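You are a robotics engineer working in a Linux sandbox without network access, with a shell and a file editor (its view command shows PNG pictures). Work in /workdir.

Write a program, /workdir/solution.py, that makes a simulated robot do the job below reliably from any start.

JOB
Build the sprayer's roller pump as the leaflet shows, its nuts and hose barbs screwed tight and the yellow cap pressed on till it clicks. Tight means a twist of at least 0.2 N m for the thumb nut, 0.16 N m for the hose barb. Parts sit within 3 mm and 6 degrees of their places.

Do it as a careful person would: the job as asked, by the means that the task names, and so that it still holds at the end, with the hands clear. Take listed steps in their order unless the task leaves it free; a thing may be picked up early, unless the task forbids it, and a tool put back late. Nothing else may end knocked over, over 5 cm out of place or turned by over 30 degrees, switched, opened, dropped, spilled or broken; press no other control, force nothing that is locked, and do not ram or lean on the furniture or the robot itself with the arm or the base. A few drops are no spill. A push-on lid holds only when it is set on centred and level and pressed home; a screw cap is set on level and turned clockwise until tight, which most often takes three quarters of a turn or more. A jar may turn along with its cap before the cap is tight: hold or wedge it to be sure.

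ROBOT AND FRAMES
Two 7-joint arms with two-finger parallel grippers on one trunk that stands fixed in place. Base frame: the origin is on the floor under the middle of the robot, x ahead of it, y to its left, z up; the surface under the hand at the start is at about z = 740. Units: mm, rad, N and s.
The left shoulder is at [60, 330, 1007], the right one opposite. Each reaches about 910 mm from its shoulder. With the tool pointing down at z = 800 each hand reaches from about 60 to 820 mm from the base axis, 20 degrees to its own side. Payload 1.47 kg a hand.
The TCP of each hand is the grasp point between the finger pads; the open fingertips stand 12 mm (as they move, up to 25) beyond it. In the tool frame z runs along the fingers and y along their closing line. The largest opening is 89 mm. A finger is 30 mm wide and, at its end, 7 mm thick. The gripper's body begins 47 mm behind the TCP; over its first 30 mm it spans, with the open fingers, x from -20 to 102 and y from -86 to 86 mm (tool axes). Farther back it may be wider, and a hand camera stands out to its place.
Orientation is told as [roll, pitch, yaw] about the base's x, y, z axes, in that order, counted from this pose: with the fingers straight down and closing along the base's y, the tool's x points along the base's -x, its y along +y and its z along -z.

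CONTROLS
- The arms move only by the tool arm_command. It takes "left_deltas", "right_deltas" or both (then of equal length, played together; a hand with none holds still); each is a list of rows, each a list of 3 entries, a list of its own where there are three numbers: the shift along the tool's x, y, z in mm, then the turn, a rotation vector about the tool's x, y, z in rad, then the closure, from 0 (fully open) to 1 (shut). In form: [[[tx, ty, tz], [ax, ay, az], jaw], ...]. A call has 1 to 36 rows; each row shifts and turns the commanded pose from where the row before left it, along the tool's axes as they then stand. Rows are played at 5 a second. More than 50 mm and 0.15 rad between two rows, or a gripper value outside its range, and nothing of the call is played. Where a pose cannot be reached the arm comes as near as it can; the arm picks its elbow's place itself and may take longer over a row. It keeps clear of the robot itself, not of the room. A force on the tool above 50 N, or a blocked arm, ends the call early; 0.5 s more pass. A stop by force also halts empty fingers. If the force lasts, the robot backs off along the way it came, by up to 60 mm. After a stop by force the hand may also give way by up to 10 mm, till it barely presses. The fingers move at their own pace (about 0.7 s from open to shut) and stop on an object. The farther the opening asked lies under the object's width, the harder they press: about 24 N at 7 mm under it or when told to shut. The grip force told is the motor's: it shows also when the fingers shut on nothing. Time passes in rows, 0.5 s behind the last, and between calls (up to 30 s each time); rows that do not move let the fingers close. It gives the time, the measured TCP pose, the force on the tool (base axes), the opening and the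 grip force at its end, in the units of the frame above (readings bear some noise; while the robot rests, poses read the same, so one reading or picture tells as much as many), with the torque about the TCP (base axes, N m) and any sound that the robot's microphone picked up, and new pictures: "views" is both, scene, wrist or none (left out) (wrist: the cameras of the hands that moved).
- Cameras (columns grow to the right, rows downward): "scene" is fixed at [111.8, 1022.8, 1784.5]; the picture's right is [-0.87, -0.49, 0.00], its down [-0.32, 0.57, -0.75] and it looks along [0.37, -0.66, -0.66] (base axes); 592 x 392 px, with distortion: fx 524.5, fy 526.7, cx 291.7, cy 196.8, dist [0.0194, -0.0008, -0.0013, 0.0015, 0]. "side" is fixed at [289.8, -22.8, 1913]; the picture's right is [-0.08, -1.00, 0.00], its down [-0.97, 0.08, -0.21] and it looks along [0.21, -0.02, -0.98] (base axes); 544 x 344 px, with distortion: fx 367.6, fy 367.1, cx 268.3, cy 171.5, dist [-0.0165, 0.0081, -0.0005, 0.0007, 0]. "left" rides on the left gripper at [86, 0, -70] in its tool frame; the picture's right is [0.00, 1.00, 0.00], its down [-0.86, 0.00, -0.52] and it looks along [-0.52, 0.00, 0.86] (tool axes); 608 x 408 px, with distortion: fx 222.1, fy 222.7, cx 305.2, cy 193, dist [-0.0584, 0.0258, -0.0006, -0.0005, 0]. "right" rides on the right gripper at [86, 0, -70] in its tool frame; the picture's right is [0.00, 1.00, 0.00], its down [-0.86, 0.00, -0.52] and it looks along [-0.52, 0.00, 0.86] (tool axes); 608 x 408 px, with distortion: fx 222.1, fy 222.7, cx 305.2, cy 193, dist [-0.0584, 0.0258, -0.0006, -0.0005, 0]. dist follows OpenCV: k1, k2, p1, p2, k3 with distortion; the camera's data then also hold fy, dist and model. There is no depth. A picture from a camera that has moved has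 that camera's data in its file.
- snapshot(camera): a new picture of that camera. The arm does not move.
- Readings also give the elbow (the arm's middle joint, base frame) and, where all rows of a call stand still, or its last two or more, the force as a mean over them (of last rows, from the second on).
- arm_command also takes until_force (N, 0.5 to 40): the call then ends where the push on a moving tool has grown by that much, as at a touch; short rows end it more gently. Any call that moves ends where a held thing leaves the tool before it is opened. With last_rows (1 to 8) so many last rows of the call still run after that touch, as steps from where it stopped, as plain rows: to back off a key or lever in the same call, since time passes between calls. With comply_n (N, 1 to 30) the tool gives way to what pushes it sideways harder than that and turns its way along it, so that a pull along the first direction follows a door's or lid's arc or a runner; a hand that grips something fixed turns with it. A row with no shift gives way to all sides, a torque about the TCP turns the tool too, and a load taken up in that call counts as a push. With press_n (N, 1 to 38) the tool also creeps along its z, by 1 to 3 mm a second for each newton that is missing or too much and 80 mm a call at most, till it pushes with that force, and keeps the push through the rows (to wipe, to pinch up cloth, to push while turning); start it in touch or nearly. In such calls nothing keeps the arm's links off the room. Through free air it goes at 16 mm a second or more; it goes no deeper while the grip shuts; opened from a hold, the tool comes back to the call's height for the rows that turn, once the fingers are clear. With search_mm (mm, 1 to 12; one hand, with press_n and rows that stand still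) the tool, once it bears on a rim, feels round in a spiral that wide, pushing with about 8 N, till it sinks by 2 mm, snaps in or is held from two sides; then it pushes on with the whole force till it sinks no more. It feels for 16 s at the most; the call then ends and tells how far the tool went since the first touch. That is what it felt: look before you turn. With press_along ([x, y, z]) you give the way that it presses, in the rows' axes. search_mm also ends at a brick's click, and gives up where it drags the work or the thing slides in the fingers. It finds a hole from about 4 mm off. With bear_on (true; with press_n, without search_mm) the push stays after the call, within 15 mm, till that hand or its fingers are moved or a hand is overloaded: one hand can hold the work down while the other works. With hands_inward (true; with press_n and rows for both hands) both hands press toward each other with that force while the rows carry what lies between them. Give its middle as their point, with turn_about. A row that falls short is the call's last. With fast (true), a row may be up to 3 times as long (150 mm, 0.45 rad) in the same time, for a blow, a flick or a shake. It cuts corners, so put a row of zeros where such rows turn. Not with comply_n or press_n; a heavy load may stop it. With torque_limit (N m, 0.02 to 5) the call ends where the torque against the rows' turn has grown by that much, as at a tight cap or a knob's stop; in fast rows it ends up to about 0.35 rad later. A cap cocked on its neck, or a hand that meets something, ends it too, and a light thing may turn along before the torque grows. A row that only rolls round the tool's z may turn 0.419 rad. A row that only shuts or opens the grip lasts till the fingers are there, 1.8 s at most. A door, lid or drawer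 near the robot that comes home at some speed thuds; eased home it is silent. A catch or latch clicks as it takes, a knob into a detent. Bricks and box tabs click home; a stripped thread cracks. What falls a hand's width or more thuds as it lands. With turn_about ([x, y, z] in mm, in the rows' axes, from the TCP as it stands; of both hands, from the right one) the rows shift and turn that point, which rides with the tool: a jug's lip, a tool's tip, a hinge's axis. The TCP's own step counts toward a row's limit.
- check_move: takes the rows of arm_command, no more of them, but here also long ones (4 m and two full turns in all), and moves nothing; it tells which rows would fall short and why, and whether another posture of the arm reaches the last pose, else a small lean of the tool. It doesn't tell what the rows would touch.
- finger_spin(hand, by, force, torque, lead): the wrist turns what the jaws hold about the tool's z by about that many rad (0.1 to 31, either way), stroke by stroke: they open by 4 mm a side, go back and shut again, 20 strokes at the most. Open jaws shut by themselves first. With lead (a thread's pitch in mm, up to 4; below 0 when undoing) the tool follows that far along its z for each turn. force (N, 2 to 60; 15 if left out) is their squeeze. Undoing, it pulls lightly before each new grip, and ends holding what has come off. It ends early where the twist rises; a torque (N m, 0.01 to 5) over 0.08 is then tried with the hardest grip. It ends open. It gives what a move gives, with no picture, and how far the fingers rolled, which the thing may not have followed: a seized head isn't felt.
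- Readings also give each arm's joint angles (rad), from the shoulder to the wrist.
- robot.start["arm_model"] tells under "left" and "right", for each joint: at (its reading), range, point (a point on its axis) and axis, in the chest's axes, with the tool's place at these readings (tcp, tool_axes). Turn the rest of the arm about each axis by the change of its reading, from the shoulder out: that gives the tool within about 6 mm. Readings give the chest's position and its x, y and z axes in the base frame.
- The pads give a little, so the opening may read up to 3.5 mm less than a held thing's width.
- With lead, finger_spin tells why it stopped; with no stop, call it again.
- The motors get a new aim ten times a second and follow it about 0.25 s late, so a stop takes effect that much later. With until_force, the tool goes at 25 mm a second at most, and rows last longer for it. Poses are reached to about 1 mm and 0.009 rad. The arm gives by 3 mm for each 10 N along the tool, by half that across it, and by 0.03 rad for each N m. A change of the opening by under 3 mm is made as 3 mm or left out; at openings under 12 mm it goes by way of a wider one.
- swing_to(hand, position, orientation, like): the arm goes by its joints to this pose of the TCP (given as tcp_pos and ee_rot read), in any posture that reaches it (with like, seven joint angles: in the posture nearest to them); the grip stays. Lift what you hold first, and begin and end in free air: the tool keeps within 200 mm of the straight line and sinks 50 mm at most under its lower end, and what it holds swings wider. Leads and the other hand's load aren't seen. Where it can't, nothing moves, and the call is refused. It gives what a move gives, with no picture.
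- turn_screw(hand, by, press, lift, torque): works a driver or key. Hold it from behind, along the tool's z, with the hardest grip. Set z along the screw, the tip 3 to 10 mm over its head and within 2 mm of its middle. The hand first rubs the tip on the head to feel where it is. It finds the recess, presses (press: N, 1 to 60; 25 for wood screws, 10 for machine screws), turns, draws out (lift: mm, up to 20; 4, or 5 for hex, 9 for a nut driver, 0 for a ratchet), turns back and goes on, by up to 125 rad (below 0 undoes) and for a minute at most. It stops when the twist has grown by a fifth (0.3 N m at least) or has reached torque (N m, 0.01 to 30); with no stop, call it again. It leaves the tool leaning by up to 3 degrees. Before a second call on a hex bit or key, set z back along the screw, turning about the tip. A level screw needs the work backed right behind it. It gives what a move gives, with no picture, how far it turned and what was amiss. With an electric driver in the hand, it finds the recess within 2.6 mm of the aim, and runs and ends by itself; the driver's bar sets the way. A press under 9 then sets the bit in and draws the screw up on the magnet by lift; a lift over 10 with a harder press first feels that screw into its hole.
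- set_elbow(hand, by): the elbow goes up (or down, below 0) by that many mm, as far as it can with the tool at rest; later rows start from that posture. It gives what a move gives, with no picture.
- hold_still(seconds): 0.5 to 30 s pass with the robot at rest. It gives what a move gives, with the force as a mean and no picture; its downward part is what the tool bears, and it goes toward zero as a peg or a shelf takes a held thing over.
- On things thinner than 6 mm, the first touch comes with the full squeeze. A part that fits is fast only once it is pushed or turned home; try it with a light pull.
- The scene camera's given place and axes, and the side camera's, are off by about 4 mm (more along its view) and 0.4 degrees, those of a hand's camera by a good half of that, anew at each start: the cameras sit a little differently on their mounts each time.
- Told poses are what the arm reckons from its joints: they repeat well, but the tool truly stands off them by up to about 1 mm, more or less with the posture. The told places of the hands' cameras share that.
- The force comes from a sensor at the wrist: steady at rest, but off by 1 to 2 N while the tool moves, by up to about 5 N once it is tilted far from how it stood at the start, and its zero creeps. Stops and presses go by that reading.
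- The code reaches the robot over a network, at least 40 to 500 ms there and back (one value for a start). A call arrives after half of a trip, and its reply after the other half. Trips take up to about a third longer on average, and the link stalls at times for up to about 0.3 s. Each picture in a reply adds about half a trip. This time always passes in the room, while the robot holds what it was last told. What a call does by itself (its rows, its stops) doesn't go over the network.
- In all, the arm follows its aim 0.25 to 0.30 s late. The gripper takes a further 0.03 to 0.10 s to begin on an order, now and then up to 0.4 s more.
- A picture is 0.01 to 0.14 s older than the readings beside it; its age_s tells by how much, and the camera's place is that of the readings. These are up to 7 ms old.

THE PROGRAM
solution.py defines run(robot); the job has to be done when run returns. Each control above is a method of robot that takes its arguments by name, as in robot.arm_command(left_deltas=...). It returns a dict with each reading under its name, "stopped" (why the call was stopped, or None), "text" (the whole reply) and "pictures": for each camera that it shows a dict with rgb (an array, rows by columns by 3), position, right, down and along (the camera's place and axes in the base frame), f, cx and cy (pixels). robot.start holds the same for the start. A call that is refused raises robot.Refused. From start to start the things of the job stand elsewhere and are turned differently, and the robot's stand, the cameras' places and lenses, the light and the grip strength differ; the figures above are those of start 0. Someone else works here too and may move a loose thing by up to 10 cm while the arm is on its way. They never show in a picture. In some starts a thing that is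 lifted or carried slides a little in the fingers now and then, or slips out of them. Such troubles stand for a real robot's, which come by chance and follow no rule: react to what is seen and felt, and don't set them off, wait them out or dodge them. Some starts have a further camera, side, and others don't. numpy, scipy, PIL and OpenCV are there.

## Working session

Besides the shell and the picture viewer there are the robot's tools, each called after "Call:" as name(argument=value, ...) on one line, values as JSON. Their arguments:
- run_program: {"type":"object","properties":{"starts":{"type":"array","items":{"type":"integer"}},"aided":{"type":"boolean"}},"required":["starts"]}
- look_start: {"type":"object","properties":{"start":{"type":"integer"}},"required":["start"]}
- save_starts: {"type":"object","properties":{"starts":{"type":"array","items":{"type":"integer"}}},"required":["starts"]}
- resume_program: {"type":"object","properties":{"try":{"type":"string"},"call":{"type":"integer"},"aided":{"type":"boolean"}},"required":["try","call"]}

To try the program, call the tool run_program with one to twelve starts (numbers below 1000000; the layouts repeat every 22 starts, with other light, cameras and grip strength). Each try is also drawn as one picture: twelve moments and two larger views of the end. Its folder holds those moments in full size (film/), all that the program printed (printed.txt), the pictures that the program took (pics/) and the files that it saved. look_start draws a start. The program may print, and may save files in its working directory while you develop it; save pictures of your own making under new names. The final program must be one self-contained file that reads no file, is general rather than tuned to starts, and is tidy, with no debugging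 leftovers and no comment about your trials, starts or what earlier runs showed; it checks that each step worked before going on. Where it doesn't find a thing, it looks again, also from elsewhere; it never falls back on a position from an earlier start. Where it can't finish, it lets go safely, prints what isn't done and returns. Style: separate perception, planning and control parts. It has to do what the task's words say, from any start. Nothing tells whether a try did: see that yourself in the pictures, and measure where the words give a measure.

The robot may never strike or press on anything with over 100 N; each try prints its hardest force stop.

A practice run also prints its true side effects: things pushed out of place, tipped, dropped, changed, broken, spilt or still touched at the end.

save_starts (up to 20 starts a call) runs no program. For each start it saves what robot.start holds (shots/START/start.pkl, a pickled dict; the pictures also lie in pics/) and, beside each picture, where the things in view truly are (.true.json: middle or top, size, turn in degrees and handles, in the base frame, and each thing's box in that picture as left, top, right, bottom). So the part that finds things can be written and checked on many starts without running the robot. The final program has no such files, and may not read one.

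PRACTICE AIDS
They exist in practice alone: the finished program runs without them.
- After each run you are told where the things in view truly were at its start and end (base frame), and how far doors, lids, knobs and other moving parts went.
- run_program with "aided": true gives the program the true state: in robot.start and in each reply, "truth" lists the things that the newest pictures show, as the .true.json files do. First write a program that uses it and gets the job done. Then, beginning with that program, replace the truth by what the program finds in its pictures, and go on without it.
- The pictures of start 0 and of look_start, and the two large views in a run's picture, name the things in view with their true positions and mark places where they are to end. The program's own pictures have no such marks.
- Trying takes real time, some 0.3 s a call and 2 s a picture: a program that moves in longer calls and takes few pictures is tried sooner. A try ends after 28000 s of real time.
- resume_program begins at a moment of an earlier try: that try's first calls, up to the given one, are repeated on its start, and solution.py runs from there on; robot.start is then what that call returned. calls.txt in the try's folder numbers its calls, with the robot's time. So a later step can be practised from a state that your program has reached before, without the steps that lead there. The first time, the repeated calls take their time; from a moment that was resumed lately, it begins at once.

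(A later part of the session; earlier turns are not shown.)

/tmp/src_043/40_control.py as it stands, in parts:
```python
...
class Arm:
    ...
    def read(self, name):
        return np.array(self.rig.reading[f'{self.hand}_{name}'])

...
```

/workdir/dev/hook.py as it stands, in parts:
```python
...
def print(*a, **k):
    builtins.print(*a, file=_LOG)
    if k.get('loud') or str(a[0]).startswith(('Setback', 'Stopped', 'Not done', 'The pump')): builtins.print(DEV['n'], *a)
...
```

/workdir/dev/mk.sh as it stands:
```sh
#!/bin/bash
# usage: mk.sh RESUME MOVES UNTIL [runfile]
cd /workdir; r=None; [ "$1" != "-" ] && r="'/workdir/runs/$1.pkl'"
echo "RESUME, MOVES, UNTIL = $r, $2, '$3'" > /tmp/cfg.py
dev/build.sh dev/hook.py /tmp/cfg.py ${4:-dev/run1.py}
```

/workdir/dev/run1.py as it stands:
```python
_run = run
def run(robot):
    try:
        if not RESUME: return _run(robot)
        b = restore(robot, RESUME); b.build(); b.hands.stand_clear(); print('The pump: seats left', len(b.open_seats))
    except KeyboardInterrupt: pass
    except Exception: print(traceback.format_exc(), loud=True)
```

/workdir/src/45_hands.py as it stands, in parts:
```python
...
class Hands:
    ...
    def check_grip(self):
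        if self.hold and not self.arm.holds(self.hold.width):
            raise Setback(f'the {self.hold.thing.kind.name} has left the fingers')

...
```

Call:
run_program(starts=[308,311,313,317,322,326], aided=true)

```text
start 308: the program ran to its end; ended at 235 s after 123 calls; force stops 0; side effects: none; picture: runs/044_start308/film.png
truly, at the start (base frame, mm): slotted rotor middle [764.0, 334.0, 795.0], turned -160.0 degrees; pump roller middle [766.0, -271.0, 762.0], turned 100.0 degrees; pump roller middle [391.0, 24.0, 762.0], turned 70.0 degrees; pump roller middle [747.0, -327.0, 762.0], turned 88.0 degrees; pump roller middle [728.0, -378.0, 762.0], turned 104.0 degrees; pump roller middle [503.0, -284.0, 749.0], turned -82.0 degrees; pump roller middle [750.0, 21.0, 762.0], turned -135.0 degrees; pump roller middle [461.0, -340.0, 762.0], turned 64.0 degrees; pump roller middle [407.0, -143.0, 762.0], turned -173.0 degrees; end plate middle [582.0, 442.0, 752.0], turned -137.0 degrees; shaft seal middle [677.0, 303.0, 744.0], turned -121.0 degrees; pump bearing middle [664.0, 230.0, 745.0], turned -25.0 degrees; thumb nut middle [671.0, -230.0, 751.0], turned -23.0 degrees; thumb nut middle [608.0, -427.0, 751.0], turned 79.0 degrees; thumb nut middle [469.0, -132.0, 751.0], turned 97.0 degrees; thumb nut middle [837.0, -335.0, 751.0], turned -83.0 degrees
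truly, at the end (base frame, mm): slotted rotor middle [600.0, -1.0, 808.0], turned -180.0 degrees; pump roller middle [766.0, -271.0, 762.0], turned 100.0 degrees; pump roller middle [615.0, -13.0, 823.0], turned 125.0 degrees; pump roller middle [747.0, -327.0, 762.0], turned 88.0 degrees; pump roller middle [728.0, -378.0, 762.0], turned 104.0 degrees; pump roller middle [503.0, -284.0, 749.0], turned -82.0 degrees; pump roller middle [750.0, 21.0, 762.0], turned -135.0 degrees; pump roller middle [461.0, -340.0, 762.0], turned 64.0 degrees; pump roller middle [407.0, -143.0, 762.0], turned -173.0 degrees; end plate middle [582.0, 442.0, 752.0], turned -137.0 degrees; shaft seal middle [677.0, 303.0, 744.0], turned -121.0 degrees; pump bearing middle [664.0, 230.0, 745.0], turned -25.0 degrees; thumb nut middle [671.0, -230.0, 751.0], turned -23.0 degrees; thumb nut middle [608.0, -427.0, 751.0], turned 79.0 degrees; thumb nut middle [469.0, -132.0, 751.0], turned 97.0 degrees; thumb nut middle [837.0, -335.0, 751.0], turned -83.0 degrees
50 mode ['roller', 'roller', 'thumb nut', 'seal', 'cap']
78 Setback: DROPPED the roller.
123 Traceback (most recent call last):
  File "solution.py", line 2398, in run
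    if not RESUME: return _run(robot)
                          ~~~~^^^^^^^
  File "solution.py", line 2283, in run
    builder.build()
    ~~~~~~~~~~~~~^^
  File "solution.py", line 2260, in build
    self.advance()
    ~~~~~~~~~~~~^^
  File "solution.py", line 2354, in advance
    _advance(b)
    ~~~~~~~~^^^
  File "solution.py", line 2100, in advance
    plan = self.planner.plan(things, [seat for seat in self.open_seats if seat.kind is kind], self.hands.arm.hand)
  File "solution.py", line 2347, in g
    r = f(self, *a, **k); after(self, r, *a, **k); return r
  File "solution.py", line 1543, in plan
    if plan := self.bring_nearer(thing, grasps_of(thing), hands, takers):
               ~~~~~~~~~~~~~~~~~^^^^^^^^^^^^^^^^^^^^^^^^^^^^^^^^^^^^^^^^
  File "solution.py", line 1562, in bring_nearer
    plans = [next((plan for plan in self.onto_table(hand, thing, grasps, fetchers, righted)
             ~~~~^^^^^^^^^^^^^^^^^^^^^^^^^^^^^^^^^^^^^^^^^^^^^^^^^^^^^^^^^^^^^^^^^^^^^^^^^^
                   if self.leads_on(plan, takers)), None) for hand in hands]
                   ^^^^^^^^^^^^^^^^^^^^^^^^^^^^^^^^^^^^^^
  File "solution.py", line 1562, in <genexpr>
    plans = [next((plan for plan in self.onto_table(hand, thing, grasps, fetchers, righted)
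                                    ~~~~~~~~~~~~~~~^^^^^^^^^^^^^^^^^^^^^^^^^^^^^^^^^^^^^^^^
  File "solution.py", line 1522, in onto_table
    grasps = [grasp for grasp in grasps if set_down(thing, grasp, righted) is not None]
                                           ~~~~~~~~^^^^^^^^^^^^^^^^^^^^^^^
TypeError: set_down() takes 2 positional arguments but 3 were given

start 311: the program ran to its end; ended at 393 s after 201 calls; force stops 0; side effects: none; picture: runs/044_start311/film.png
truly, at the start (base frame, mm): slotted rotor middle [429.0, 292.0, 792.0], turned -167.0 degrees; pump roller middle [657.0, -178.0, 762.0], turned 48.0 degrees; pump roller middle [709.0, -231.0, 762.0], turned -75.0 degrees; pump roller middle [414.0, -67.0, 762.0], turned -100.0 degrees; pump roller middle [632.0, -301.0, 762.0], turned 96.0 degrees; pump roller middle [474.0, -191.0, 762.0], turned 129.0 degrees; pump roller middle [433.0, -300.0, 762.0], turned -5.0 degrees; pump roller middle [883.0, -169.0, 762.0], turned 3.0 degrees; pump roller middle [734.0, 4.0, 762.0], turned 45.0 degrees; end plate middle [654.0, 487.0, 752.0], turned -153.0 degrees; shaft seal middle [675.0, 242.0, 744.0], turned 23.0 degrees; pump bearing middle [532.0, 275.0, 745.0], turned -84.0 degrees; thumb nut middle [652.0, -252.0, 751.0], turned -61.0 degrees; thumb nut middle [383.0, -194.0, 751.0], turned -34.0 degrees; thumb nut middle [744.0, -292.0, 751.0], turned 25.0 degrees; thumb nut middle [737.0, -171.0, 751.0], turned -177.0 degrees
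truly, at the end (base frame, mm): slotted rotor middle [600.0, 50.0, 808.0], turned 135.0 degrees; pump roller middle [657.0, -178.0, 762.0], turned 48.0 degrees; pump roller middle [709.0, -231.0, 762.0], turned -75.0 degrees; pump roller middle [623.0, 73.0, 792.0], turned -27.0 degrees; pump roller middle [632.0, -301.0, 762.0], turned 96.0 degrees; pump roller middle [614.0, 64.0, 823.0], turned -135.0 degrees; pump roller middle [440.0, 306.0, 762.0], turned 88.0 degrees; pump roller middle [883.0, -169.0, 762.0], turned 3.0 degrees; pump roller middle [734.0, 4.0, 762.0], turned 45.0 degrees; end plate middle [654.0, 487.0, 752.0], turned -153.0 degrees; shaft seal middle [675.0, 242.0, 744.0], turned 23.0 degrees; pump bearing middle [532.0, 275.0, 745.0], turned -84.0 degrees; thumb nut middle [652.0, -252.0, 751.0], turned -61.0 degrees; thumb nut middle [383.0, -194.0, 751.0], turned -34.0 degrees; thumb nut middle [744.0, -292.0, 751.0], turned 25.0 degrees; thumb nut middle [737.0, -171.0, 751.0], turned -177.0 degrees
50 mode ['roller', 'roller', 'thumb nut', 'seal', 'cap']
101 Setback: DROPPED the roller.
156 Setback: DROPPED the roller.
201 Traceback (most recent call last):
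  File "solution.py", line 2398, in run
    if not RESUME: return _run(robot)
                          ~~~~^^^^^^^
  File "solution.py", line 2283, in run
    builder.build()
    ~~~~~~~~~~~~~^^
  File "solution.py", line 2260, in build
    self.advance()
    ~~~~~~~~~~~~^^
  File "solution.py", line 2354, in advance
    _advance(b)
    ~~~~~~~~^^^
  File "solution.py", line 2100, in advance
    plan = self.planner.plan(things, [seat for seat in self.open_seats if seat.kind is kind], self.hands.arm.hand)
  File "solution.py", line 2347, in g
    r = f(self, *a, **k); after(self, r, *a, **k); return r
  File "solution.py", line 1543, in plan
    if plan := self.bring_nearer(thing, grasps_of(thing), hands, takers):
               ~~~~~~~~~~~~~~~~~^^^^^^^^^^^^^^^^^^^^^^^^^^^^^^^^^^^^^^^^
  File "solution.py", line 1562, in bring_nearer
    plans = [next((plan for plan in self.onto_table(hand, thing, grasps, fetchers, righted)
             ~~~~^^^^^^^^^^^^^^^^^^^^^^^^^^^^^^^^^^^^^^^^^^^^^^^^^^^^^^^^^^^^^^^^^^^^^^^^^^
                   if self.leads_on(plan, takers)), None) for hand in hands]
                   ^^^^^^^^^^^^^^^^^^^^^^^^^^^^^^^^^^^^^^
  File "solution.py", line 1562, in <genexpr>
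    plans = [next((plan for plan in self.onto_table(hand, thing, grasps, fetchers, righted)
                                    ~~~~~~~~~~~~~~~^^^^^^^^^^^^^^^^^^^^^^^^^^^^^^^^^^^^^^^^
  File "solution.py", line 1522, in onto_table
    grasps = [grasp for grasp in grasps if set_down(thing, grasp, righted) is not None]
                                           ~~~~~~~~^^^^^^^^^^^^^^^^^^^^^^^
TypeError: set_down() takes 2 positional arguments but 3 were given

start 313: the program ran to its end; ended at 89 s after 44 calls; force stops 0; side effects: none; picture: runs/044_start313/film.png
truly, at the start (base frame, mm): slotted rotor middle [653.0, 356.0, 792.0], turned 26.0 degrees; pump roller middle [728.0, -15.0, 762.0], turned 168.0 degrees; pump roller middle [644.0, -215.0, 762.0], turned -131.0 degrees; pump roller middle [444.0, 87.0, 762.0], turned 51.0 degrees; pump roller middle [424.0, -153.0, 762.0], turned -25.0 degrees; pump roller middle [482.0, -248.0, 762.0], turned 4.0 degrees; pump roller middle [663.0, -61.0, 762.0], turned -106.0 degrees; pump roller middle [711.0, 157.0, 762.0], turned 21.0 degrees; pump roller middle [647.0, -131.0, 762.0], turned 47.0 degrees; end plate middle [615.0, 554.0, 752.0], turned 59.0 degrees; shaft seal middle [367.0, 237.0, 744.0], turned 64.0 degrees; pump bearing middle [733.0, 299.0, 745.0], turned -23.0 degrees; thumb nut middle [314.0, -26.0, 751.0], turned -34.0 degrees; thumb nut middle [413.0, -7.0, 751.0], turned -82.0 degrees; thumb nut middle [823.0, -225.0, 751.0], turned -18.0 degrees; thumb nut middle [767.0, -303.0, 751.0], turned 163.0 degrees
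truly, at the end (base frame, mm): slotted rotor middle [653.0, 356.0, 792.0], turned 26.0 degrees; pump roller middle [728.0, -15.0, 762.0], turned 168.0 degrees; pump roller middle [644.0, -215.0, 762.0], turned -131.0 degrees; pump roller middle [444.0, 87.0, 762.0], turned 51.0 degrees; pump roller middle [424.0, -153.0, 762.0], turned -25.0 degrees; pump roller middle [482.0, -248.0, 762.0], turned 4.0 degrees; pump roller middle [663.0, -61.0, 762.0], turned -106.0 degrees; pump roller middle [711.0, 157.0, 762.0], turned 21.0 degrees; pump roller middle [647.0, -131.0, 762.0], turned 47.0 degrees; end plate middle [615.0, 554.0, 752.0], turned 59.0 degrees; shaft seal middle [367.0, 237.0, 744.0], turned 64.0 degrees; pump bearing middle [733.0, 299.0, 745.0], turned -23.0 degrees; thumb nut middle [314.0, -26.0, 751.0], turned -34.0 degrees; thumb nut middle [413.0, -7.0, 751.0], turned -82.0 degrees; thumb nut middle [823.0, -225.0, 751.0], turned -18.0 degrees; thumb nut middle [767.0, -303.0, 751.0], turned 163.0 degrees
44 Traceback (most recent call last):
  File "solution.py", line 2398, in run
    if not RESUME: return _run(robot)
                          ~~~~^^^^^^^
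  File "solution.py", line 2283, in run
    builder.build()
    ~~~~~~~~~~~~~^^
  File "solution.py", line 2260, in build
    self.advance()
    ~~~~~~~~~~~~^^
  File "solution.py", line 2354, in advance
    _advance(b)
    ~~~~~~~~^^^
  File "solution.py", line 2100, in advance
    plan = self.planner.plan(things, [seat for seat in self.open_seats if seat.kind is kind], self.hands.arm.hand)
  File "solution.py", line 2347, in g
    r = f(self, *a, **k); after(self, r, *a, **k); return r
  File "solution.py", line 1543, in plan
    if plan := self.bring_nearer(thing, grasps_of(thing), hands, takers):
               ~~~~~~~~~~~~~~~~~^^^^^^^^^^^^^^^^^^^^^^^^^^^^^^^^^^^^^^^^
  File "solution.py", line 1562, in bring_nearer
    plans = [next((plan for plan in self.onto_table(hand, thing, grasps, fetchers, righted)
             ~~~~^^^^^^^^^^^^^^^^^^^^^^^^^^^^^^^^^^^^^^^^^^^^^^^^^^^^^^^^^^^^^^^^^^^^^^^^^^
                   if self.leads_on(plan, takers)), None) for hand in hands]
                   ^^^^^^^^^^^^^^^^^^^^^^^^^^^^^^^^^^^^^^
  File "solution.py", line 1562, in <genexpr>
    plans = [next((plan for plan in self.onto_table(hand, thing, grasps, fetchers, righted)
                                    ~~~~~~~~~~~~~~~^^^^^^^^^^^^^^^^^^^^^^^^^^^^^^^^^^^^^^^^
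  File "solution.py", line 1522, in onto_table
    grasps = [grasp for grasp in grasps if set_down(thing, grasp, righted) is not None]
                                           ~~~~~~~~^^^^^^^^^^^^^^^^^^^^^^^
TypeError: set_down() takes 2 positional arguments but 3 were given

start 317: the program ran to its end; ended at 439 s after 263 calls; force stops 0; side effects: none; picture: runs/044_start317/film.png
truly, at the start (base frame, mm): slotted rotor middle [674.0, 255.0, 795.0], turned 180.0 degrees; pump roller middle [478.0, -190.0, 762.0], turned -93.0 degrees; pump roller middle [481.0, 228.0, 762.0], turned 28.0 degrees; pump roller middle [759.0, 135.0, 762.0], turned -112.0 degrees; pump roller middle [668.0, -237.0, 762.0], turned 6.0 degrees; pump roller middle [541.0, -284.0, 762.0], turned 137.0 degrees; pump roller middle [766.0, -253.0, 762.0], turned -154.0 degrees; pump roller middle [612.0, -376.0, 762.0], turned -101.0 degrees; pump roller middle [751.0, 55.0, 762.0], turned 87.0 degrees; end plate middle [588.0, 565.0, 752.0], turned -36.0 degrees; shaft seal middle [431.0, 368.0, 744.0], turned 40.0 degrees; pump bearing middle [781.0, 387.0, 745.0], turned -39.0 degrees; thumb nut middle [672.0, -83.0, 751.0], turned 7.0 degrees; thumb nut middle [472.0, 21.0, 751.0], turned -168.0 degrees; thumb nut middle [383.0, 22.0, 751.0], turned -94.0 degrees; thumb nut middle [692.0, -35.0, 751.0], turned -162.0 degrees
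truly, at the end (base frame, mm): slotted rotor middle [600.0, 100.0, 808.0], turned 180.0 degrees; pump roller middle [624.0, 124.0, 792.0], turned -7.0 degrees; pump roller middle [633.0, 100.0, 792.0], turned 29.0 degrees; pump roller middle [759.0, 135.0, 762.0], turned -112.0 degrees; pump roller middle [577.0, 77.0, 792.0], turned 52.0 degrees; pump roller middle [576.0, 123.0, 792.0], turned 109.0 degrees; pump roller middle [599.0, 65.0, 792.0], turned -102.0 degrees; pump roller middle [567.0, 100.0, 792.0], turned -74.0 degrees; pump roller middle [751.0, 55.0, 762.0], turned 87.0 degrees; end plate middle [588.0, 565.0, 752.0], turned -36.0 degrees; shaft seal middle [431.0, 368.0, 744.0], turned 40.0 degrees; pump bearing middle [781.0, 387.0, 745.0], turned -39.0 degrees; thumb nut middle [672.0, -83.0, 751.0], turned 7.0 degrees; thumb nut middle [472.0, 21.0, 751.0], turned -168.0 degrees; thumb nut middle [383.0, 22.0, 751.0], turned -94.0 degrees; thumb nut middle [692.0, -35.0, 751.0], turned -162.0 degrees
50 mode ['roller', 'thumb nut', 'thumb nut', 'seal', 'bearing', 'cap']
101 Setback: DROPPED the roller.
263 Traceback (most recent call last):
  File "solution.py", line 2398, in run
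    if not RESUME: return _run(robot)
                          ~~~~^^^^^^^
  File "solution.py", line 2283, in run
    builder.build()
    ~~~~~~~~~~~~~^^
  File "solution.py", line 2260, in build
    self.advance()
    ~~~~~~~~~~~~^^
  File "solution.py", line 2354, in advance
    _advance(b)
    ~~~~~~~~^^^
  File "solution.py", line 2100, in advance
    plan = self.planner.plan(things, [seat for seat in self.open_seats if seat.kind is kind], self.hands.arm.hand)
  File "solution.py", line 2347, in g
    r = f(self, *a, **k); after(self, r, *a, **k); return r
  File "solution.py", line 1543, in plan
    if plan := self.bring_nearer(thing, grasps_of(thing), hands, takers):
               ~~~~~~~~~~~~~~~~~^^^^^^^^^^^^^^^^^^^^^^^^^^^^^^^^^^^^^^^^
  File "solution.py", line 1562, in bring_nearer
    plans = [next((plan for plan in self.onto_table(hand, thing, grasps, fetchers, righted)
             ~~~~^^^^^^^^^^^^^^^^^^^^^^^^^^^^^^^^^^^^^^^^^^^^^^^^^^^^^^^^^^^^^^^^^^^^^^^^^^
                   if self.leads_on(plan, takers)), None) for hand in hands]
                   ^^^^^^^^^^^^^^^^^^^^^^^^^^^^^^^^^^^^^^
  File "solution.py", line 1562, in <genexpr>
    plans = [next((plan for plan in self.onto_table(hand, thing, grasps, fetchers, righted)
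                                    ~~~~~~~~~~~~~~~^^^^^^^^^^^^^^^^^^^^^^^^^^^^^^^^^^^^^^^^
  File "solution.py", line 1522, in onto_table
    grasps = [grasp for grasp in grasps if set_down(thing, grasp, righted) is not None]
                                           ~~~~~~~~^^^^^^^^^^^^^^^^^^^^^^^
TypeError: set_down() takes 2 positional arguments but 3 were given

start 322: the program ran to its end; ended at 500 s after 286 calls; force stops 0; side effects: none; picture: runs/044_start322/film.png
truly, at the start (base frame, mm): slotted rotor middle [673.0, 306.0, 795.0], turned 170.0 degrees; pump roller middle [388.0, 67.0, 762.0], turned 9.0 degrees; pump roller middle [569.0, -323.0, 762.0], turned 39.0 degrees; pump roller middle [656.0, -93.0, 762.0], turned 19.0 degrees; pump roller middle [754.0, -125.0, 762.0], turned 69.0 degrees; pump roller middle [706.0, -195.0, 762.0], turned 68.0 degrees; pump roller middle [405.0, 140.0, 762.0], turned 134.0 degrees; pump roller middle [478.0, -102.0, 762.0], turned -87.0 degrees; pump roller middle [585.0, -226.0, 766.0], turned -90.0 degrees; end plate middle [514.0, 474.0, 752.0], turned -110.0 degrees; shaft seal middle [466.0, 232.0, 744.0], turned -42.0 degrees; pump bearing middle [659.0, 484.0, 745.0], turned -122.0 degrees; thumb nut middle [687.0, -316.0, 751.0], turned 84.0 degrees; thumb nut middle [632.0, -351.0, 751.0], turned -77.0 degrees; thumb nut middle [446.0, 28.0, 751.0], turned -118.0 degrees; thumb nut middle [786.0, -237.0, 751.0], turned -80.0 degrees
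truly, at the end (base frame, mm): slotted rotor middle [600.0, 99.0, 808.0], turned 136.0 degrees; pump roller middle [623.0, 123.0, 792.0], turned 80.0 degrees; pump roller middle [577.0, 123.0, 792.0], turned 3.0 degrees; pump roller middle [577.0, 75.0, 792.0], turned 31.0 degrees; pump roller middle [754.0, -125.0, 762.0], turned 69.0 degrees; pump roller middle [600.0, 65.0, 792.0], turned 128.0 degrees; pump roller middle [634.0, 100.0, 792.0], turned 157.0 degrees; pump roller middle [600.0, 133.0, 792.0], turned -67.0 degrees; pump roller middle [568.0, 99.0, 792.0], turned -72.0 degrees; end plate middle [514.0, 474.0, 752.0], turned -110.0 degrees; shaft seal middle [466.0, 232.0, 744.0], turned -42.0 degrees; pump bearing middle [659.0, 484.0, 745.0], turned -122.0 degrees; thumb nut middle [687.0, -316.0, 751.0], turned 84.0 degrees; thumb nut middle [632.0, -351.0, 751.0], turned -77.0 degrees; thumb nut middle [446.0, 28.0, 751.0], turned -118.0 degrees; thumb nut middle [786.0, -237.0, 751.0], turned -80.0 degrees
50 mode ['roller', 'thumb nut', 'thumb nut', 'seal', 'bearing', 'cap']
125 Setback: DROPPED the roller.
286 Traceback (most recent call last):
  File "solution.py", line 2398, in run
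    if not RESUME: return _run(robot)
                          ~~~~^^^^^^^
  File "solution.py", line 2283, in run
    builder.build()
    ~~~~~~~~~~~~~^^
  File "solution.py", line 2260, in build
    self.advance()
    ~~~~~~~~~~~~^^
  File "solution.py", line 2354, in advance
    _advance(b)
    ~~~~~~~~^^^
  File "solution.py", line 2100, in advance
    plan = self.planner.plan(things, [seat for seat in self.open_seats if seat.kind is kind], self.hands.arm.hand)
  File "solution.py", line 2347, in g
    r = f(self, *a, **k); after(self, r, *a, **k); return r
  File "solution.py", line 1543, in plan
    if plan := self.bring_nearer(thing, grasps_of(thing), hands, takers):
               ~~~~~~~~~~~~~~~~~^^^^^^^^^^^^^^^^^^^^^^^^^^^^^^^^^^^^^^^^
  File "solution.py", line 1562, in bring_nearer
    plans = [next((plan for plan in self.onto_table(hand, thing, grasps, fetchers, righted)
             ~~~~^^^^^^^^^^^^^^^^^^^^^^^^^^^^^^^^^^^^^^^^^^^^^^^^^^^^^^^^^^^^^^^^^^^^^^^^^^
                   if self.leads_on(plan, takers)), None) for hand in hands]
                   ^^^^^^^^^^^^^^^^^^^^^^^^^^^^^^^^^^^^^^
  File "solution.py", line 1562, in <genexpr>
    plans = [next((plan for plan in self.onto_table(hand, thing, grasps, fetchers, righted)
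                                    ~~~~~~~~~~~~~~~^^^^^^^^^^^^^^^^^^^^^^^^^^^^^^^^^^^^^^^^
  File "solution.py", line 1522, in onto_table
    grasps = [grasp for grasp in grasps if set_down(thing, grasp, righted) is not None]
                                           ~~~~~~~~^^^^^^^^^^^^^^^^^^^^^^^
TypeError: set_down() takes 2 positional arguments but 3 were given

start 326: the program ran to its end; ended at 251 s after 123 calls; force stops 0; side effects: none; picture: runs/044_start326/film.png
truly, at the start (base frame, mm): slotted rotor middle [662.0, 297.0, 795.0], turned 116.0 degrees; pump roller middle [718.0, -18.0, 762.0], turned 6.0 degrees; pump roller middle [446.0, 12.0, 762.0], turned -148.0 degrees; pump roller middle [489.0, -32.0, 762.0], turned 91.0 degrees; pump roller middle [412.0, -136.0, 762.0], turned 147.0 degrees; pump roller middle [466.0, -106.0, 762.0], turned -129.0 degrees; pump roller middle [759.0, -199.0, 762.0], turned 107.0 degrees; pump roller middle [669.0, -452.0, 762.0], turned 118.0 degrees; pump roller middle [459.0, -194.0, 762.0], turned 45.0 degrees; end plate middle [409.0, 454.0, 752.0], turned -79.0 degrees; shaft seal middle [482.0, 75.0, 744.0], turned 82.0 degrees; pump bearing middle [423.0, 189.0, 745.0], turned 14.0 degrees; thumb nut middle [732.0, 124.0, 751.0], turned -137.0 degrees; thumb nut middle [743.0, -98.0, 751.0], turned -163.0 degrees; thumb nut middle [415.0, -51.0, 751.0], turned 93.0 degrees; thumb nut middle [377.0, -217.0, 751.0], turned -139.0 degrees
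truly, at the end (base frame, mm): slotted rotor middle [601.0, 0.0, 808.0], turned 90.0 degrees; pump roller middle [718.0, -18.0, 762.0], turned 6.0 degrees; pump roller middle [613.0, 33.0, 824.0], turned -166.0 degrees; pump roller middle [489.0, -32.0, 762.0], turned 91.0 degrees; pump roller middle [412.0, -136.0, 762.0], turned 147.0 degrees; pump roller middle [466.0, -106.0, 762.0], turned -129.0 degrees; pump roller middle [759.0, -199.0, 762.0], turned 107.0 degrees; pump roller middle [669.0, -452.0, 762.0], turned 118.0 degrees; pump roller middle [459.0, -194.0, 762.0], turned 45.0 degrees; end plate middle [409.0, 454.0, 752.0], turned -79.0 degrees; shaft seal middle [482.0, 75.0, 744.0], turned 82.0 degrees; pump bearing middle [423.0, 189.0, 745.0], turned 14.0 degrees; thumb nut middle [732.0, 124.0, 751.0], turned -137.0 degrees; thumb nut middle [743.0, -98.0, 751.0], turned -163.0 degrees; thumb nut middle [415.0, -51.0, 751.0], turned 93.0 degrees; thumb nut middle [377.0, -217.0, 751.0], turned -139.0 degrees
50 mode ['roller', 'roller', 'thumb nut', 'seal', 'cap']
78 Setback: DROPPED the roller.
123 Traceback (most recent call last):
  File "solution.py", line 2398, in run
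    if not RESUME: return _run(robot)
                          ~~~~^^^^^^^
  File "solution.py", line 2283, in run
    builder.build()
    ~~~~~~~~~~~~~^^
  File "solution.py", line 2260, in build
    self.advance()
    ~~~~~~~~~~~~^^
  File "solution.py", line 2354, in advance
    _advance(b)
    ~~~~~~~~^^^
  File "solution.py", line 2100, in advance
    plan = self.planner.plan(things, [seat for seat in self.open_seats if seat.kind is kind], self.hands.arm.hand)
  File "solution.py", line 2347, in g
    r = f(self, *a, **k); after(self, r, *a, **k); return r
  File "solution.py", line 1543, in plan
    if plan := self.bring_nearer(thing, grasps_of(thing), hands, takers):
               ~~~~~~~~~~~~~~~~~^^^^^^^^^^^^^^^^^^^^^^^^^^^^^^^^^^^^^^^^
  File "solution.py", line 1562, in bring_nearer
    plans = [next((plan for plan in self.onto_table(hand, thing, grasps, fetchers, righted)
             ~~~~^^^^^^^^^^^^^^^^^^^^^^^^^^^^^^^^^^^^^^^^^^^^^^^^^^^^^^^^^^^^^^^^^^^^^^^^^^
                   if self.leads_on(plan, takers)), None) for hand in hands]
                   ^^^^^^^^^^^^^^^^^^^^^^^^^^^^^^^^^^^^^^
  File "solution.py", line 1562, in <genexpr>
    plans = [next((plan for plan in self.onto_table(hand, thing, grasps, fetchers, righted)
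                                    ~~~~~~~~~~~~~~~^^^^^^^^^^^^^^^^^^^^^^^^^^^^^^^^^^^^^^^^
  File "solution.py", line 1522, in onto_table
    grasps = [grasp for grasp in grasps if set_down(thing, grasp, righted) is not None]
                                           ~~~~~~~~^^^^^^^^^^^^^^^^^^^^^^^
TypeError: set_down() takes 2 positional arguments but 3 were given
```

```bash
cd /workdir; diff -r /tmp/src_043 src; sed -i 's/^def set_down(H/def failing_set_down(H/; s/^Hands.set_down = set_down/Hands.set_down = failing_set_down/' dev/x11.py; cat dev/x11.py
python - <<'E'
import ast,glob
top=lambda fs:{n.name for f in fs for n in ast.parse(open(f).read()).body if isinstance(n,(ast.FunctionDef,ast.ClassDef))}|{t.id for f in fs for n in ast.parse(open(f).read()).body if isinstance(n,ast.Assign) for t in n.targets if isinstance(t,ast.Name)}
print('shadowed:',top(glob.glob('src/*.py'))&top(['dev/hook.py','dev/run1.py','dev/x9.py','dev/x11.py']))
E
dev/mk.sh - 200 x "dev/run1.py dev/x9.py dev/x11.py"; ls runs | tail -7
```

```text
diff -r /tmp/src_043/12_parts.py src/12_parts.py
73a74
>     WRIST_GAP = 225.0
119c120,125
<         return angles, within & (norm(error) < 4e-3) & (angles[:, 3] > self.LEAST_BEND) & (angles[:, 5] > -0.4)
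---
>         at_ease = (angles[:, 3] > self.LEAST_BEND) & (angles[:, 5] > -0.4)
>         return angles, within & at_ease & (norm(error) < 4e-3) & self.clear_of_robot(points[:, 5])
> 
>     def clear_of_robot(self, wrists):
>         """Which places of the wrist keep it away from the trunk and from the other arm's shoulder."""
>         return np.all([norm(wrists[:, :2] - post) > self.WRIST_GAP for post in (0, self.shoulder[:2] * [1, -1])], 0)
diff -r /tmp/src_043/45_hands.py src/45_hands.py
5c5
<     """A part in the fingers: its pose in the tool frame, and its width between them."""
---
>     """A part in the fingers: its pose in the tool frame, its width between them, and where the tool took it."""
8a9
>     taken_at: np.ndarray
104c105
<         self.hold = Hold(thing, inverse(arm.tool) @ centred, grasp.width if grasp.neat else arm.width + 1)
---
>         self.hold = Hold(thing, inverse(arm.tool) @ centred, grasp.width if grasp.neat else arm.width + 1, arm.tool)
126,127c127,128
<     def withdraw(self):
<         """After a setback: goes up out of whatever the tool is in, and sets down what it still holds."""
---
>     def withdraw(self, put_back):
>         """After a setback: goes up out of whatever the tool is in; what it still holds is set down, or put back."""
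136,141c137,141
<             width = self.hold.width
<             plan = self.planner.put_away(arm.hand, self.hold.follow(arm.tool), Grasp(arm.tool, width, width))
<             if not plan:
<                 raise Setback(f'there is no room to set the {self.hold.thing.kind.name} down')
<             self.planner.shun(plan)
<             self.set_down(plan.release)
---
>             grasp = Grasp(arm.tool, self.hold.width, self.hold.width)
>             plan = None if put_back else self.planner.put_away(arm.hand, self.hold.follow(arm.tool), grasp)
>             if plan:
>                 self.planner.shun(plan)
>             self.set_down(plan.release if plan else self.hold.taken_at)
diff -r /tmp/src_043/50_job.py src/50_job.py
291c291
<         for _ in range(4):
---
>         for attempt in range(5):
293c293
<                 self.hands.withdraw()
---
>                 self.hands.withdraw(put_back=attempt > 2)
FAILS = dict(n=4)
_set_down = Hands.set_down
def failing_set_down(H, release):
    if FAILS['n']:
        FAILS['n'] -= 1; H.travel(shifted(release, 70 * Z)); raise Setback('SABOTAGED set down')
    _set_down(H, release)
Hands.set_down = failing_set_down
shadowed: {'find_perched', 'run'}
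2432 solution.py
043_start344
044_start308
044_start311
044_start313
044_start317
044_start322
044_start326
```

Call:
run_program(starts=[308,311,313,317,322,326], aided=true)

```text
start 308: the program ran to its end; ended at 2491 s after 1340 calls; force stops 0; side effects: none; picture: runs/045_start308/film.png
truly, at the start (base frame, mm): slotted rotor middle [764.0, 334.0, 795.0], turned -160.0 degrees; pump roller middle [766.0, -271.0, 762.0], turned 100.0 degrees; pump roller middle [391.0, 24.0, 762.0], turned 70.0 degrees; pump roller middle [747.0, -327.0, 762.0], turned 88.0 degrees; pump roller middle [728.0, -378.0, 762.0], turned 104.0 degrees; pump roller middle [503.0, -284.0, 749.0], turned -82.0 degrees; pump roller middle [750.0, 21.0, 762.0], turned -135.0 degrees; pump roller middle [461.0, -340.0, 762.0], turned 64.0 degrees; pump roller middle [407.0, -143.0, 762.0], turned -173.0 degrees; end plate middle [582.0, 442.0, 752.0], turned -137.0 degrees; shaft seal middle [677.0, 303.0, 744.0], turned -121.0 degrees; pump bearing middle [664.0, 230.0, 745.0], turned -25.0 degrees; thumb nut middle [671.0, -230.0, 751.0], turned -23.0 degrees; thumb nut middle [608.0, -427.0, 751.0], turned 79.0 degrees; thumb nut middle [469.0, -132.0, 751.0], turned 97.0 degrees; thumb nut middle [837.0, -335.0, 751.0], turned -83.0 degrees
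truly, at the end (base frame, mm): slotted rotor middle [600.0, 0.0, 808.0], turned 180.0 degrees; pump roller middle [567.0, 0.0, 792.0], turned 147.0 degrees; pump roller middle [577.0, 23.0, 792.0], turned 70.0 degrees; pump roller middle [601.0, 34.0, 792.0], turned 145.0 degrees; pump roller middle [601.0, -34.0, 792.0], turned 57.0 degrees; pump roller middle [576.0, -25.0, 792.0], turned -70.0 degrees; pump roller middle [624.0, 24.0, 792.0], turned 94.0 degrees; pump roller middle [633.0, 0.0, 792.0], turned -172.0 degrees; end plate middle [601.0, -1.0, 827.0], turned 90.0 degrees; shaft seal middle [600.0, -1.0, 827.0], turned 180.0 degrees; pump bearing middle [617.0, 33.0, 848.0], turned 8.0 degrees; thumb nut middle [559.0, 41.0, 834.0], turned -14.0 degrees; thumb nut middle [641.0, -41.0, 834.0], turned -52.0 degrees; thumb nut middle [641.0, 41.0, 834.0], turned 107.0 degrees; thumb nut middle [559.0, -41.0, 834.0], turned -58.0 degrees; hose barb middle [747.0, -198.0, 753.0], turned 46.0 degrees
50 mode ['rotor', 'roller', 'thumb nut', 'bearing', 'hose barb']
54 Setback: DROPPED the rotor.
177 Setback: DROPPED the roller.
233 Setback: SABOTAGED set down.
235 Setback: SABOTAGED set down.
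237 Setback: SABOTAGED set down.
239 Setback: SABOTAGED set down.
608 Setback: DROPPED the thumb nut.
824 Setback: the thumb nut is not where it was.
987 Setback: DROPPED the bearing.
1030 Setback: there is no way to fetch the bearing.
1072 Setback: there is no way to fetch the bearing.
1116 Setback: there is no way to fetch the bearing.
1158 Setback: there is no way to fetch the bearing.
1202 Setback: there is no way to fetch the bearing.
1252 Setback: the fingers missed the bearing.
1296 Setback: there is no way to fetch the bearing.
1340 Not done: bearing 1, hose barb 1, hose barb 2, cap 1

start 311: the program ran to its end; ended at 934 s after 437 calls; force stops 0; side effects: none; picture: runs/045_start311/film.png
truly, at the start (base frame, mm): slotted rotor middle [429.0, 292.0, 792.0], turned -167.0 degrees; pump roller middle [657.0, -178.0, 762.0], turned 48.0 degrees; pump roller middle [709.0, -231.0, 762.0], turned -75.0 degrees; pump roller middle [414.0, -67.0, 762.0], turned -100.0 degrees; pump roller middle [632.0, -301.0, 762.0], turned 96.0 degrees; pump roller middle [474.0, -191.0, 762.0], turned 129.0 degrees; pump roller middle [433.0, -300.0, 762.0], turned -5.0 degrees; pump roller middle [883.0, -169.0, 762.0], turned 3.0 degrees; pump roller middle [734.0, 4.0, 762.0], turned 45.0 degrees; end plate middle [654.0, 487.0, 752.0], turned -153.0 degrees; shaft seal middle [675.0, 242.0, 744.0], turned 23.0 degrees; pump bearing middle [532.0, 275.0, 745.0], turned -84.0 degrees; thumb nut middle [652.0, -252.0, 751.0], turned -61.0 degrees; thumb nut middle [383.0, -194.0, 751.0], turned -34.0 degrees; thumb nut middle [744.0, -292.0, 751.0], turned 25.0 degrees; thumb nut middle [737.0, -171.0, 751.0], turned -177.0 degrees
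truly, at the end (base frame, mm): slotted rotor middle [765.0, -165.0, 781.0], turned 66.0 degrees; pump roller middle [657.0, -178.0, 762.0], turned 48.0 degrees; pump roller middle [709.0, -231.0, 762.0], turned -75.0 degrees; pump roller middle [414.0, -67.0, 762.0], turned -100.0 degrees; pump roller middle [632.0, -301.0, 762.0], turned 96.0 degrees; pump roller middle [474.0, -191.0, 762.0], turned 129.0 degrees; pump roller middle [433.0, -300.0, 762.0], turned -5.0 degrees; pump roller middle [883.0, -169.0, 762.0], turned 3.0 degrees; pump roller middle [734.0, 4.0, 762.0], turned 45.0 degrees; end plate middle [654.0, 487.0, 752.0], turned -153.0 degrees; shaft seal middle [675.0, 242.0, 744.0], turned 23.0 degrees; pump bearing middle [532.0, 275.0, 745.0], turned -84.0 degrees; thumb nut middle [652.0, -252.0, 751.0], turned -61.0 degrees; thumb nut middle [383.0, -194.0, 751.0], turned -34.0 degrees; thumb nut middle [744.0, -292.0, 751.0], turned 25.0 degrees; thumb nut middle [727.0, -187.0, 751.0], turned 142.0 degrees
50 mode ['rotor', 'roller', 'thumb nut', 'bearing', 'hose barb']
54 Setback: DROPPED the rotor.
104 Setback: the fingers touched something by the rotor.
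156 Setback: the fingers touched something by the rotor.
206 Setback: the rotor is not where it was.
256 Setback: the rotor is not where it was.
310 Setback: the fingers touched something by the rotor.
362 Setback: the rotor is not where it was.
418 Setback: SABOTAGED set down.
420 Setback: SABOTAGED set down.
422 Setback: SABOTAGED set down.
424 Setback: SABOTAGED set down.
428 Setback: something is in the way of the rotor.
432 Setback: something is in the way of the rotor.
437 Stopped: the hand cannot be got clear.
437 Not done: rotor 1, roller 1, roller 2, roller 3, roller 4, roller 5, roller 6, roller 7, roller 8, end plate 1, thumb nut 1, thumb nut 2, thumb nut 3, thumb nut 4, seal 1, bearing 1, hose barb 1, hose barb 2, cap 1

start 313: the program ran to its end; ended at 2527 s after 1350 calls; force stops 0; side effects: none; picture: runs/045_start313/film.png
truly, at the start (base frame, mm): slotted rotor middle [653.0, 356.0, 792.0], turned 26.0 degrees; pump roller middle [728.0, -15.0, 762.0], turned 168.0 degrees; pump roller middle [644.0, -215.0, 762.0], turned -131.0 degrees; pump roller middle [444.0, 87.0, 762.0], turned 51.0 degrees; pump roller middle [424.0, -153.0, 762.0], turned -25.0 degrees; pump roller middle [482.0, -248.0, 762.0], turned 4.0 degrees; pump roller middle [663.0, -61.0, 762.0], turned -106.0 degrees; pump roller middle [711.0, 157.0, 762.0], turned 21.0 degrees; pump roller middle [647.0, -131.0, 762.0], turned 47.0 degrees; end plate middle [615.0, 554.0, 752.0], turned 59.0 degrees; shaft seal middle [367.0, 237.0, 744.0], turned 64.0 degrees; pump bearing middle [733.0, 299.0, 745.0], turned -23.0 degrees; thumb nut middle [314.0, -26.0, 751.0], turned -34.0 degrees; thumb nut middle [413.0, -7.0, 751.0], turned -82.0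 degrees; thumb nut middle [823.0, -225.0, 751.0], turned -18.0 degrees; thumb nut middle [767.0, -303.0, 751.0], turned 163.0 degrees
truly, at the end (base frame, mm): slotted rotor middle [600.0, 100.0, 808.0], turned -46.0 degrees; pump roller middle [623.0, 122.0, 792.0], turned -125.0 degrees; pump roller middle [600.0, 68.0, 792.0], turned -77.0 degrees; pump roller middle [577.0, 77.0, 792.0], turned -60.0 degrees; pump roller middle [577.0, 124.0, 792.0], turned -87.0 degrees; pump roller middle [568.0, 101.0, 792.0], turned 36.0 degrees; pump roller middle [634.0, 100.0, 792.0], turned -97.0 degrees; pump roller middle [600.0, 134.0, 792.0], turned 26.0 degrees; pump roller middle [623.0, 77.0, 792.0], turned 22.0 degrees; end plate middle [601.0, 100.0, 827.0], turned -90.0 degrees; shaft seal middle [599.0, 138.0, 835.0], turned -175.0 degrees; pump bearing middle [733.0, 299.0, 745.0], turned -23.0 degrees; thumb nut middle [641.0, 141.0, 834.0], turned -142.0 degrees; thumb nut middle [559.0, 141.0, 834.0], turned -89.0 degrees; thumb nut middle [641.0, 59.0, 834.0], turned -9.0 degrees; thumb nut middle [559.0, 59.0, 834.0], turned -173.0 degrees
52 Setback: SABOTAGED set down.
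53 Setback: SABOTAGED set down.
54 Setback: SABOTAGED set down.
55 Setback: SABOTAGED set down.
120 Setback: the rotor is not where it was.
172 mode ['roller', 'thumb nut', 'thumb nut', 'seal', 'bearing', 'cap']
199 Setback: DROPPED the roller.
519 Setback: the fingers touched something by the end plate.
598 Setback: DROPPED the thumb nut.
653 Setback: DROPPED the thumb nut.
1013 Setback: DROPPED the seal.
1056 Setback: there is no way to fetch the seal.
1098 Setback: there is no way to fetch the seal.
1140 Setback: there is no way to fetch the seal.
1182 Setback: there is no way to fetch the seal.
1224 Setback: there is no way to fetch the seal.
1266 Setback: there is no way to fetch the seal.
1307 Setback: there is no way to fetch the seal.
1350 Not done: seal 1, bearing 1, hose barb 1, hose barb 2, cap 1

start 317: the program ran to its end; ended at 2238 s after 1209 calls; force stops 0; side effects: none; picture: runs/045_start317/film.png
truly, at the start (base frame, mm): slotted rotor middle [674.0, 255.0, 795.0], turned 180.0 degrees; pump roller middle [478.0, -190.0, 762.0], turned -93.0 degrees; pump roller middle [481.0, 228.0, 762.0], turned 28.0 degrees; pump roller middle [759.0, 135.0, 762.0], turned -112.0 degrees; pump roller middle [668.0, -237.0, 762.0], turned 6.0 degrees; pump roller middle [541.0, -284.0, 762.0], turned 137.0 degrees; pump roller middle [766.0, -253.0, 762.0], turned -154.0 degrees; pump roller middle [612.0, -376.0, 762.0], turned -101.0 degrees; pump roller middle [751.0, 55.0, 762.0], turned 87.0 degrees; end plate middle [588.0, 565.0, 752.0], turned -36.0 degrees; shaft seal middle [431.0, 368.0, 744.0], turned 40.0 degrees; pump bearing middle [781.0, 387.0, 745.0], turned -39.0 degrees; thumb nut middle [672.0, -83.0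, 751.0], turned 7.0 degrees; thumb nut middle [472.0, 21.0, 751.0], turned -168.0 degrees; thumb nut middle [383.0, 22.0, 751.0], turned -94.0 degrees; thumb nut middle [692.0, -35.0, 751.0], turned -162.0 degrees
truly, at the end (base frame, mm): slotted rotor middle [601.0, 100.0, 808.0], turned -180.0 degrees; pump roller middle [623.0, 123.0, 792.0], turned -52.0 degrees; pump roller middle [600.0, 134.0, 792.0], turned -82.0 degrees; pump roller middle [577.0, 75.0, 792.0], turned 46.0 degrees; pump roller middle [577.0, 123.0, 792.0], turned 108.0 degrees; pump roller middle [601.0, 66.0, 792.0], turned -99.0 degrees; pump roller middle [566.0, 99.0, 792.0], turned -74.0 degrees; pump roller middle [623.0, 77.0, 792.0], turned 95.0 degrees; end plate middle [601.0, 100.0, 827.0], turned -90.0 degrees; shaft seal middle [615.0, 58.0, 838.0], turned 62.0 degrees; pump bearing middle [781.0, 387.0, 745.0], turned -39.0 degrees; thumb nut middle [641.0, 59.0, 834.0], turned 1.0 degrees; thumb nut middle [559.0, 141.0, 834.0], turned 159.0 degrees; thumb nut middle [559.0, 59.0, 834.0], turned -102.0 degrees; thumb nut middle [641.0, 141.0, 834.0], turned -107.0 degrees; hose barb middle [745.0, -65.0, 753.0], turned 172.0 degrees
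50 mode ['roller', 'thumb nut', 'thumb nut', 'seal', 'bearing', 'cap']
101 Setback: DROPPED the roller.
259 Setback: SABOTAGED set down.
261 Setback: SABOTAGED set down.
263 Setback: SABOTAGED set down.
265 Setback: SABOTAGED set down.
433 Setback: DROPPED the thumb nut.
490 Setback: DROPPED the thumb nut.
871 Setback: DROPPED the seal.
915 Setback: there is no way to fetch the seal.
957 Setback: there is no way to fetch the seal.
998 Setback: there is no way to fetch the seal.
1041 Setback: there is no way to fetch the seal.
1083 Setback: there is no way to fetch the seal.
1125 Setback: there is no way to fetch the seal.
1166 Setback: there is no way to fetch the seal.
1209 Not done: seal 1, bearing 1, hose barb 1, hose barb 2, cap 1

start 322: the program ran to its end; ended at 3269 s after 1590 calls; force stops 0; side effects: none; picture: runs/045_start322/film.png
truly, at the start (base frame, mm): slotted rotor middle [673.0, 306.0, 795.0], turned 170.0 degrees; pump roller middle [388.0, 67.0, 762.0], turned 9.0 degrees; pump roller middle [569.0, -323.0, 762.0], turned 39.0 degrees; pump roller middle [656.0, -93.0, 762.0], turned 19.0 degrees; pump roller middle [754.0, -125.0, 762.0], turned 69.0 degrees; pump roller middle [706.0, -195.0, 762.0], turned 68.0 degrees; pump roller middle [405.0, 140.0, 762.0], turned 134.0 degrees; pump roller middle [478.0, -102.0, 762.0], turned -87.0 degrees; pump roller middle [585.0, -226.0, 766.0], turned -90.0 degrees; end plate middle [514.0, 474.0, 752.0], turned -110.0 degrees; shaft seal middle [466.0, 232.0, 744.0], turned -42.0 degrees; pump bearing middle [659.0, 484.0, 745.0], turned -122.0 degrees; thumb nut middle [687.0, -316.0, 751.0], turned 84.0 degrees; thumb nut middle [632.0, -351.0, 751.0], turned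 -77.0 degrees; thumb nut middle [446.0, 28.0, 751.0], turned -118.0 degrees; thumb nut middle [786.0, -237.0, 751.0], turned -80.0 degrees
truly, at the end (base frame, mm): slotted rotor middle [601.0, 100.0, 808.0], turned 133.0 degrees; pump roller middle [602.0, 133.0, 792.0], turned 14.0 degrees; pump roller middle [578.0, 124.0, 792.0], turned -12.0 degrees; pump roller middle [577.0, 77.0, 792.0], turned 56.0 degrees; pump roller middle [623.0, 77.0, 792.0], turned 33.0 degrees; pump roller middle [600.0, 67.0, 792.0], turned 119.0 degrees; pump roller middle [624.0, 122.0, 792.0], turned 41.0 degrees; pump roller middle [634.0, 99.0, 792.0], turned 171.0 degrees; pump roller middle [568.0, 100.0, 792.0], turned -72.0 degrees; end plate middle [601.0, 99.0, 827.0], turned -180.0 degrees; shaft seal middle [643.0, 92.0, 827.0], turned -147.0 degrees; pump bearing middle [659.0, 484.0, 745.0], turned -122.0 degrees; thumb nut middle [559.0, 59.0, 834.0], turned 121.0 degrees; thumb nut middle [559.0, 141.0, 834.0], turned -34.0 degrees; thumb nut middle [641.0, 141.0, 834.0], turned 172.0 degrees; thumb nut middle [641.0, 59.0, 834.0], turned -53.0 degrees
50 mode ['roller', 'roller', 'thumb nut', 'seal', 'cap']
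77 Setback: DROPPED the roller.
129 Setback: SABOTAGED set down.
131 Setback: SABOTAGED set down.
133 Setback: SABOTAGED set down.
135 Setback: SABOTAGED set down.
208 Setback: DROPPED the roller.
565 Setback: DROPPED the thumb nut.
854 Setback: the fingers touched something by the thumb nut.
1007 Setback: DROPPED the seal.
1093 Setback: there is no way to fetch the seal.
1226 Setback: there is no way to fetch the seal.
1590 Not done: seal 1, bearing 1, hose barb 1, hose barb 2, cap 1

start 326: the program ran to its end; ended at 1515 s after 773 calls; force stops 0; side effects: none; picture: runs/045_start326/film.png
truly, at the start (base frame, mm): slotted rotor middle [662.0, 297.0, 795.0], turned 116.0 degrees; pump roller middle [718.0, -18.0, 762.0], turned 6.0 degrees; pump roller middle [446.0, 12.0, 762.0], turned -148.0 degrees; pump roller middle [489.0, -32.0, 762.0], turned 91.0 degrees; pump roller middle [412.0, -136.0, 762.0], turned 147.0 degrees; pump roller middle [466.0, -106.0, 762.0], turned -129.0 degrees; pump roller middle [759.0, -199.0, 762.0], turned 107.0 degrees; pump roller middle [669.0, -452.0, 762.0], turned 118.0 degrees; pump roller middle [459.0, -194.0, 762.0], turned 45.0 degrees; end plate middle [409.0, 454.0, 752.0], turned -79.0 degrees; shaft seal middle [482.0, 75.0, 744.0], turned 82.0 degrees; pump bearing middle [423.0, 189.0, 745.0], turned 14.0 degrees; thumb nut middle [732.0, 124.0, 751.0], turned -137.0 degrees; thumb nut middle [743.0, -98.0, 751.0], turned -163.0 degrees; thumb nut middle [415.0, -51.0, 751.0], turned 93.0 degrees; thumb nut middle [377.0, -217.0, 751.0], turned -139.0 degrees
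truly, at the end (base frame, mm): slotted rotor middle [600.0, 0.0, 808.0], turned 90.0 degrees; pump roller middle [577.0, -24.0, 792.0], turned -102.0 degrees; pump roller middle [788.0, -48.0, 749.0], turned 177.0 degrees; pump roller middle [633.0, -1.0, 792.0], turned 100.0 degrees; pump roller middle [601.0, -34.0, 792.0], turned 101.0 degrees; pump roller middle [624.0, 23.0, 792.0], turned -48.0 degrees; pump roller middle [568.0, -1.0, 792.0], turned 179.0 degrees; pump roller middle [577.0, 24.0, 792.0], turned 102.0 degrees; pump roller middle [601.0, 33.0, 792.0], turned 40.0 degrees; end plate middle [409.0, 454.0, 752.0], turned -79.0 degrees; shaft seal middle [482.0, 75.0, 744.0], turned 82.0 degrees; pump bearing middle [423.0, 189.0, 745.0], turned 14.0 degrees; thumb nut middle [732.0, 124.0, 751.0], turned -137.0 degrees; thumb nut middle [671.0, -274.0, 751.0], turned 166.0 degrees; thumb nut middle [415.0, -51.0, 751.0], turned 93.0 degrees; thumb nut middle [377.0, -217.0, 751.0], turned -139.0 degrees
50 mode ['roller', 'roller', 'thumb nut', 'seal', 'cap']
78 Setback: DROPPED the roller.
134 Setback: DROPPED the roller.
190 Setback: SABOTAGED set down.
192 Setback: SABOTAGED set down.
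194 Setback: SABOTAGED set down.
196 Setback: SABOTAGED set down.
473 Setback: there is no way to fetch the roller.
518 Setback: there is no way to fetch the roller.
560 Setback: there is no way to fetch the roller.
603 Setback: there is no way to fetch the roller.
645 Setback: there is no way to fetch the roller.
687 Setback: there is no way to fetch the roller.
729 Setback: there is no way to fetch the roller.
771 Setback: there is no way to fetch the roller.
773 Not done: roller 8, end plate 1, thumb nut 1, thumb nut 2, thumb nut 3, thumb nut 4, seal 1, bearing 1, hose barb 1, hose barb 2, cap 1
```

```bash
cd /workdir; for r in runs/02[5-9]* runs/03* runs/04[0-3]*; do f=$r/printed.txt; [ -f $f ] || continue; if grep -q -E "DROPPED|LAID|SABOT" $f; then continue; fi; n=$(wc -l < $r/calls.txt); [ $n -lt 300 ] && continue; echo "$(basename $r) $n $(grep -c 'left the fingers' $f) $(grep -o 'the [a-z ]* has left' $f | sed 's/the //; s/ has left//' | tr '\n' ',') $(grep -q -E 'The pump is built|seats left 0' $f && echo OK || echo FAIL)"; done > /tmp/stat.txt; wc -l /tmp/stat.txt; awk '$3>0 || /FAIL/' /tmp/stat.txt
python - <<'E'
import glob,cv2,numpy as np
T=[]
for s in (308,313,317,322,326,311):
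    d=f'/workdir/runs/045_start{s}'; P=sorted(glob.glob(d+'/pics/*t.png'),key=lambda f:int(f.split('/')[-1].split('_')[0]))
    im=cv2.imread(P[-2] if s!=311 else P[-1]); cv2.putText(im,str(s),(5,22),0,0.8,(0,255,255),2); T.append(im)
cv2.imwrite('/tmp/a.png',np.vstack([np.hstack(T[:3]),np.hstack(T[3:])]))
E
```

```text
68 /tmp/stat.txt
025_start26 1265 0  FAIL
025_start28 1304 0  FAIL
028_start38 698 0  FAIL
032_start101 347 0  FAIL
032_start118 317 0  FAIL
032_start149 374 0  FAIL
033_start205 1427 0  FAIL
034_start205 770 0  FAIL
035_start232 301 0  FAIL
041_start311 890 0  FAIL
043_start308 314 0  FAIL
```

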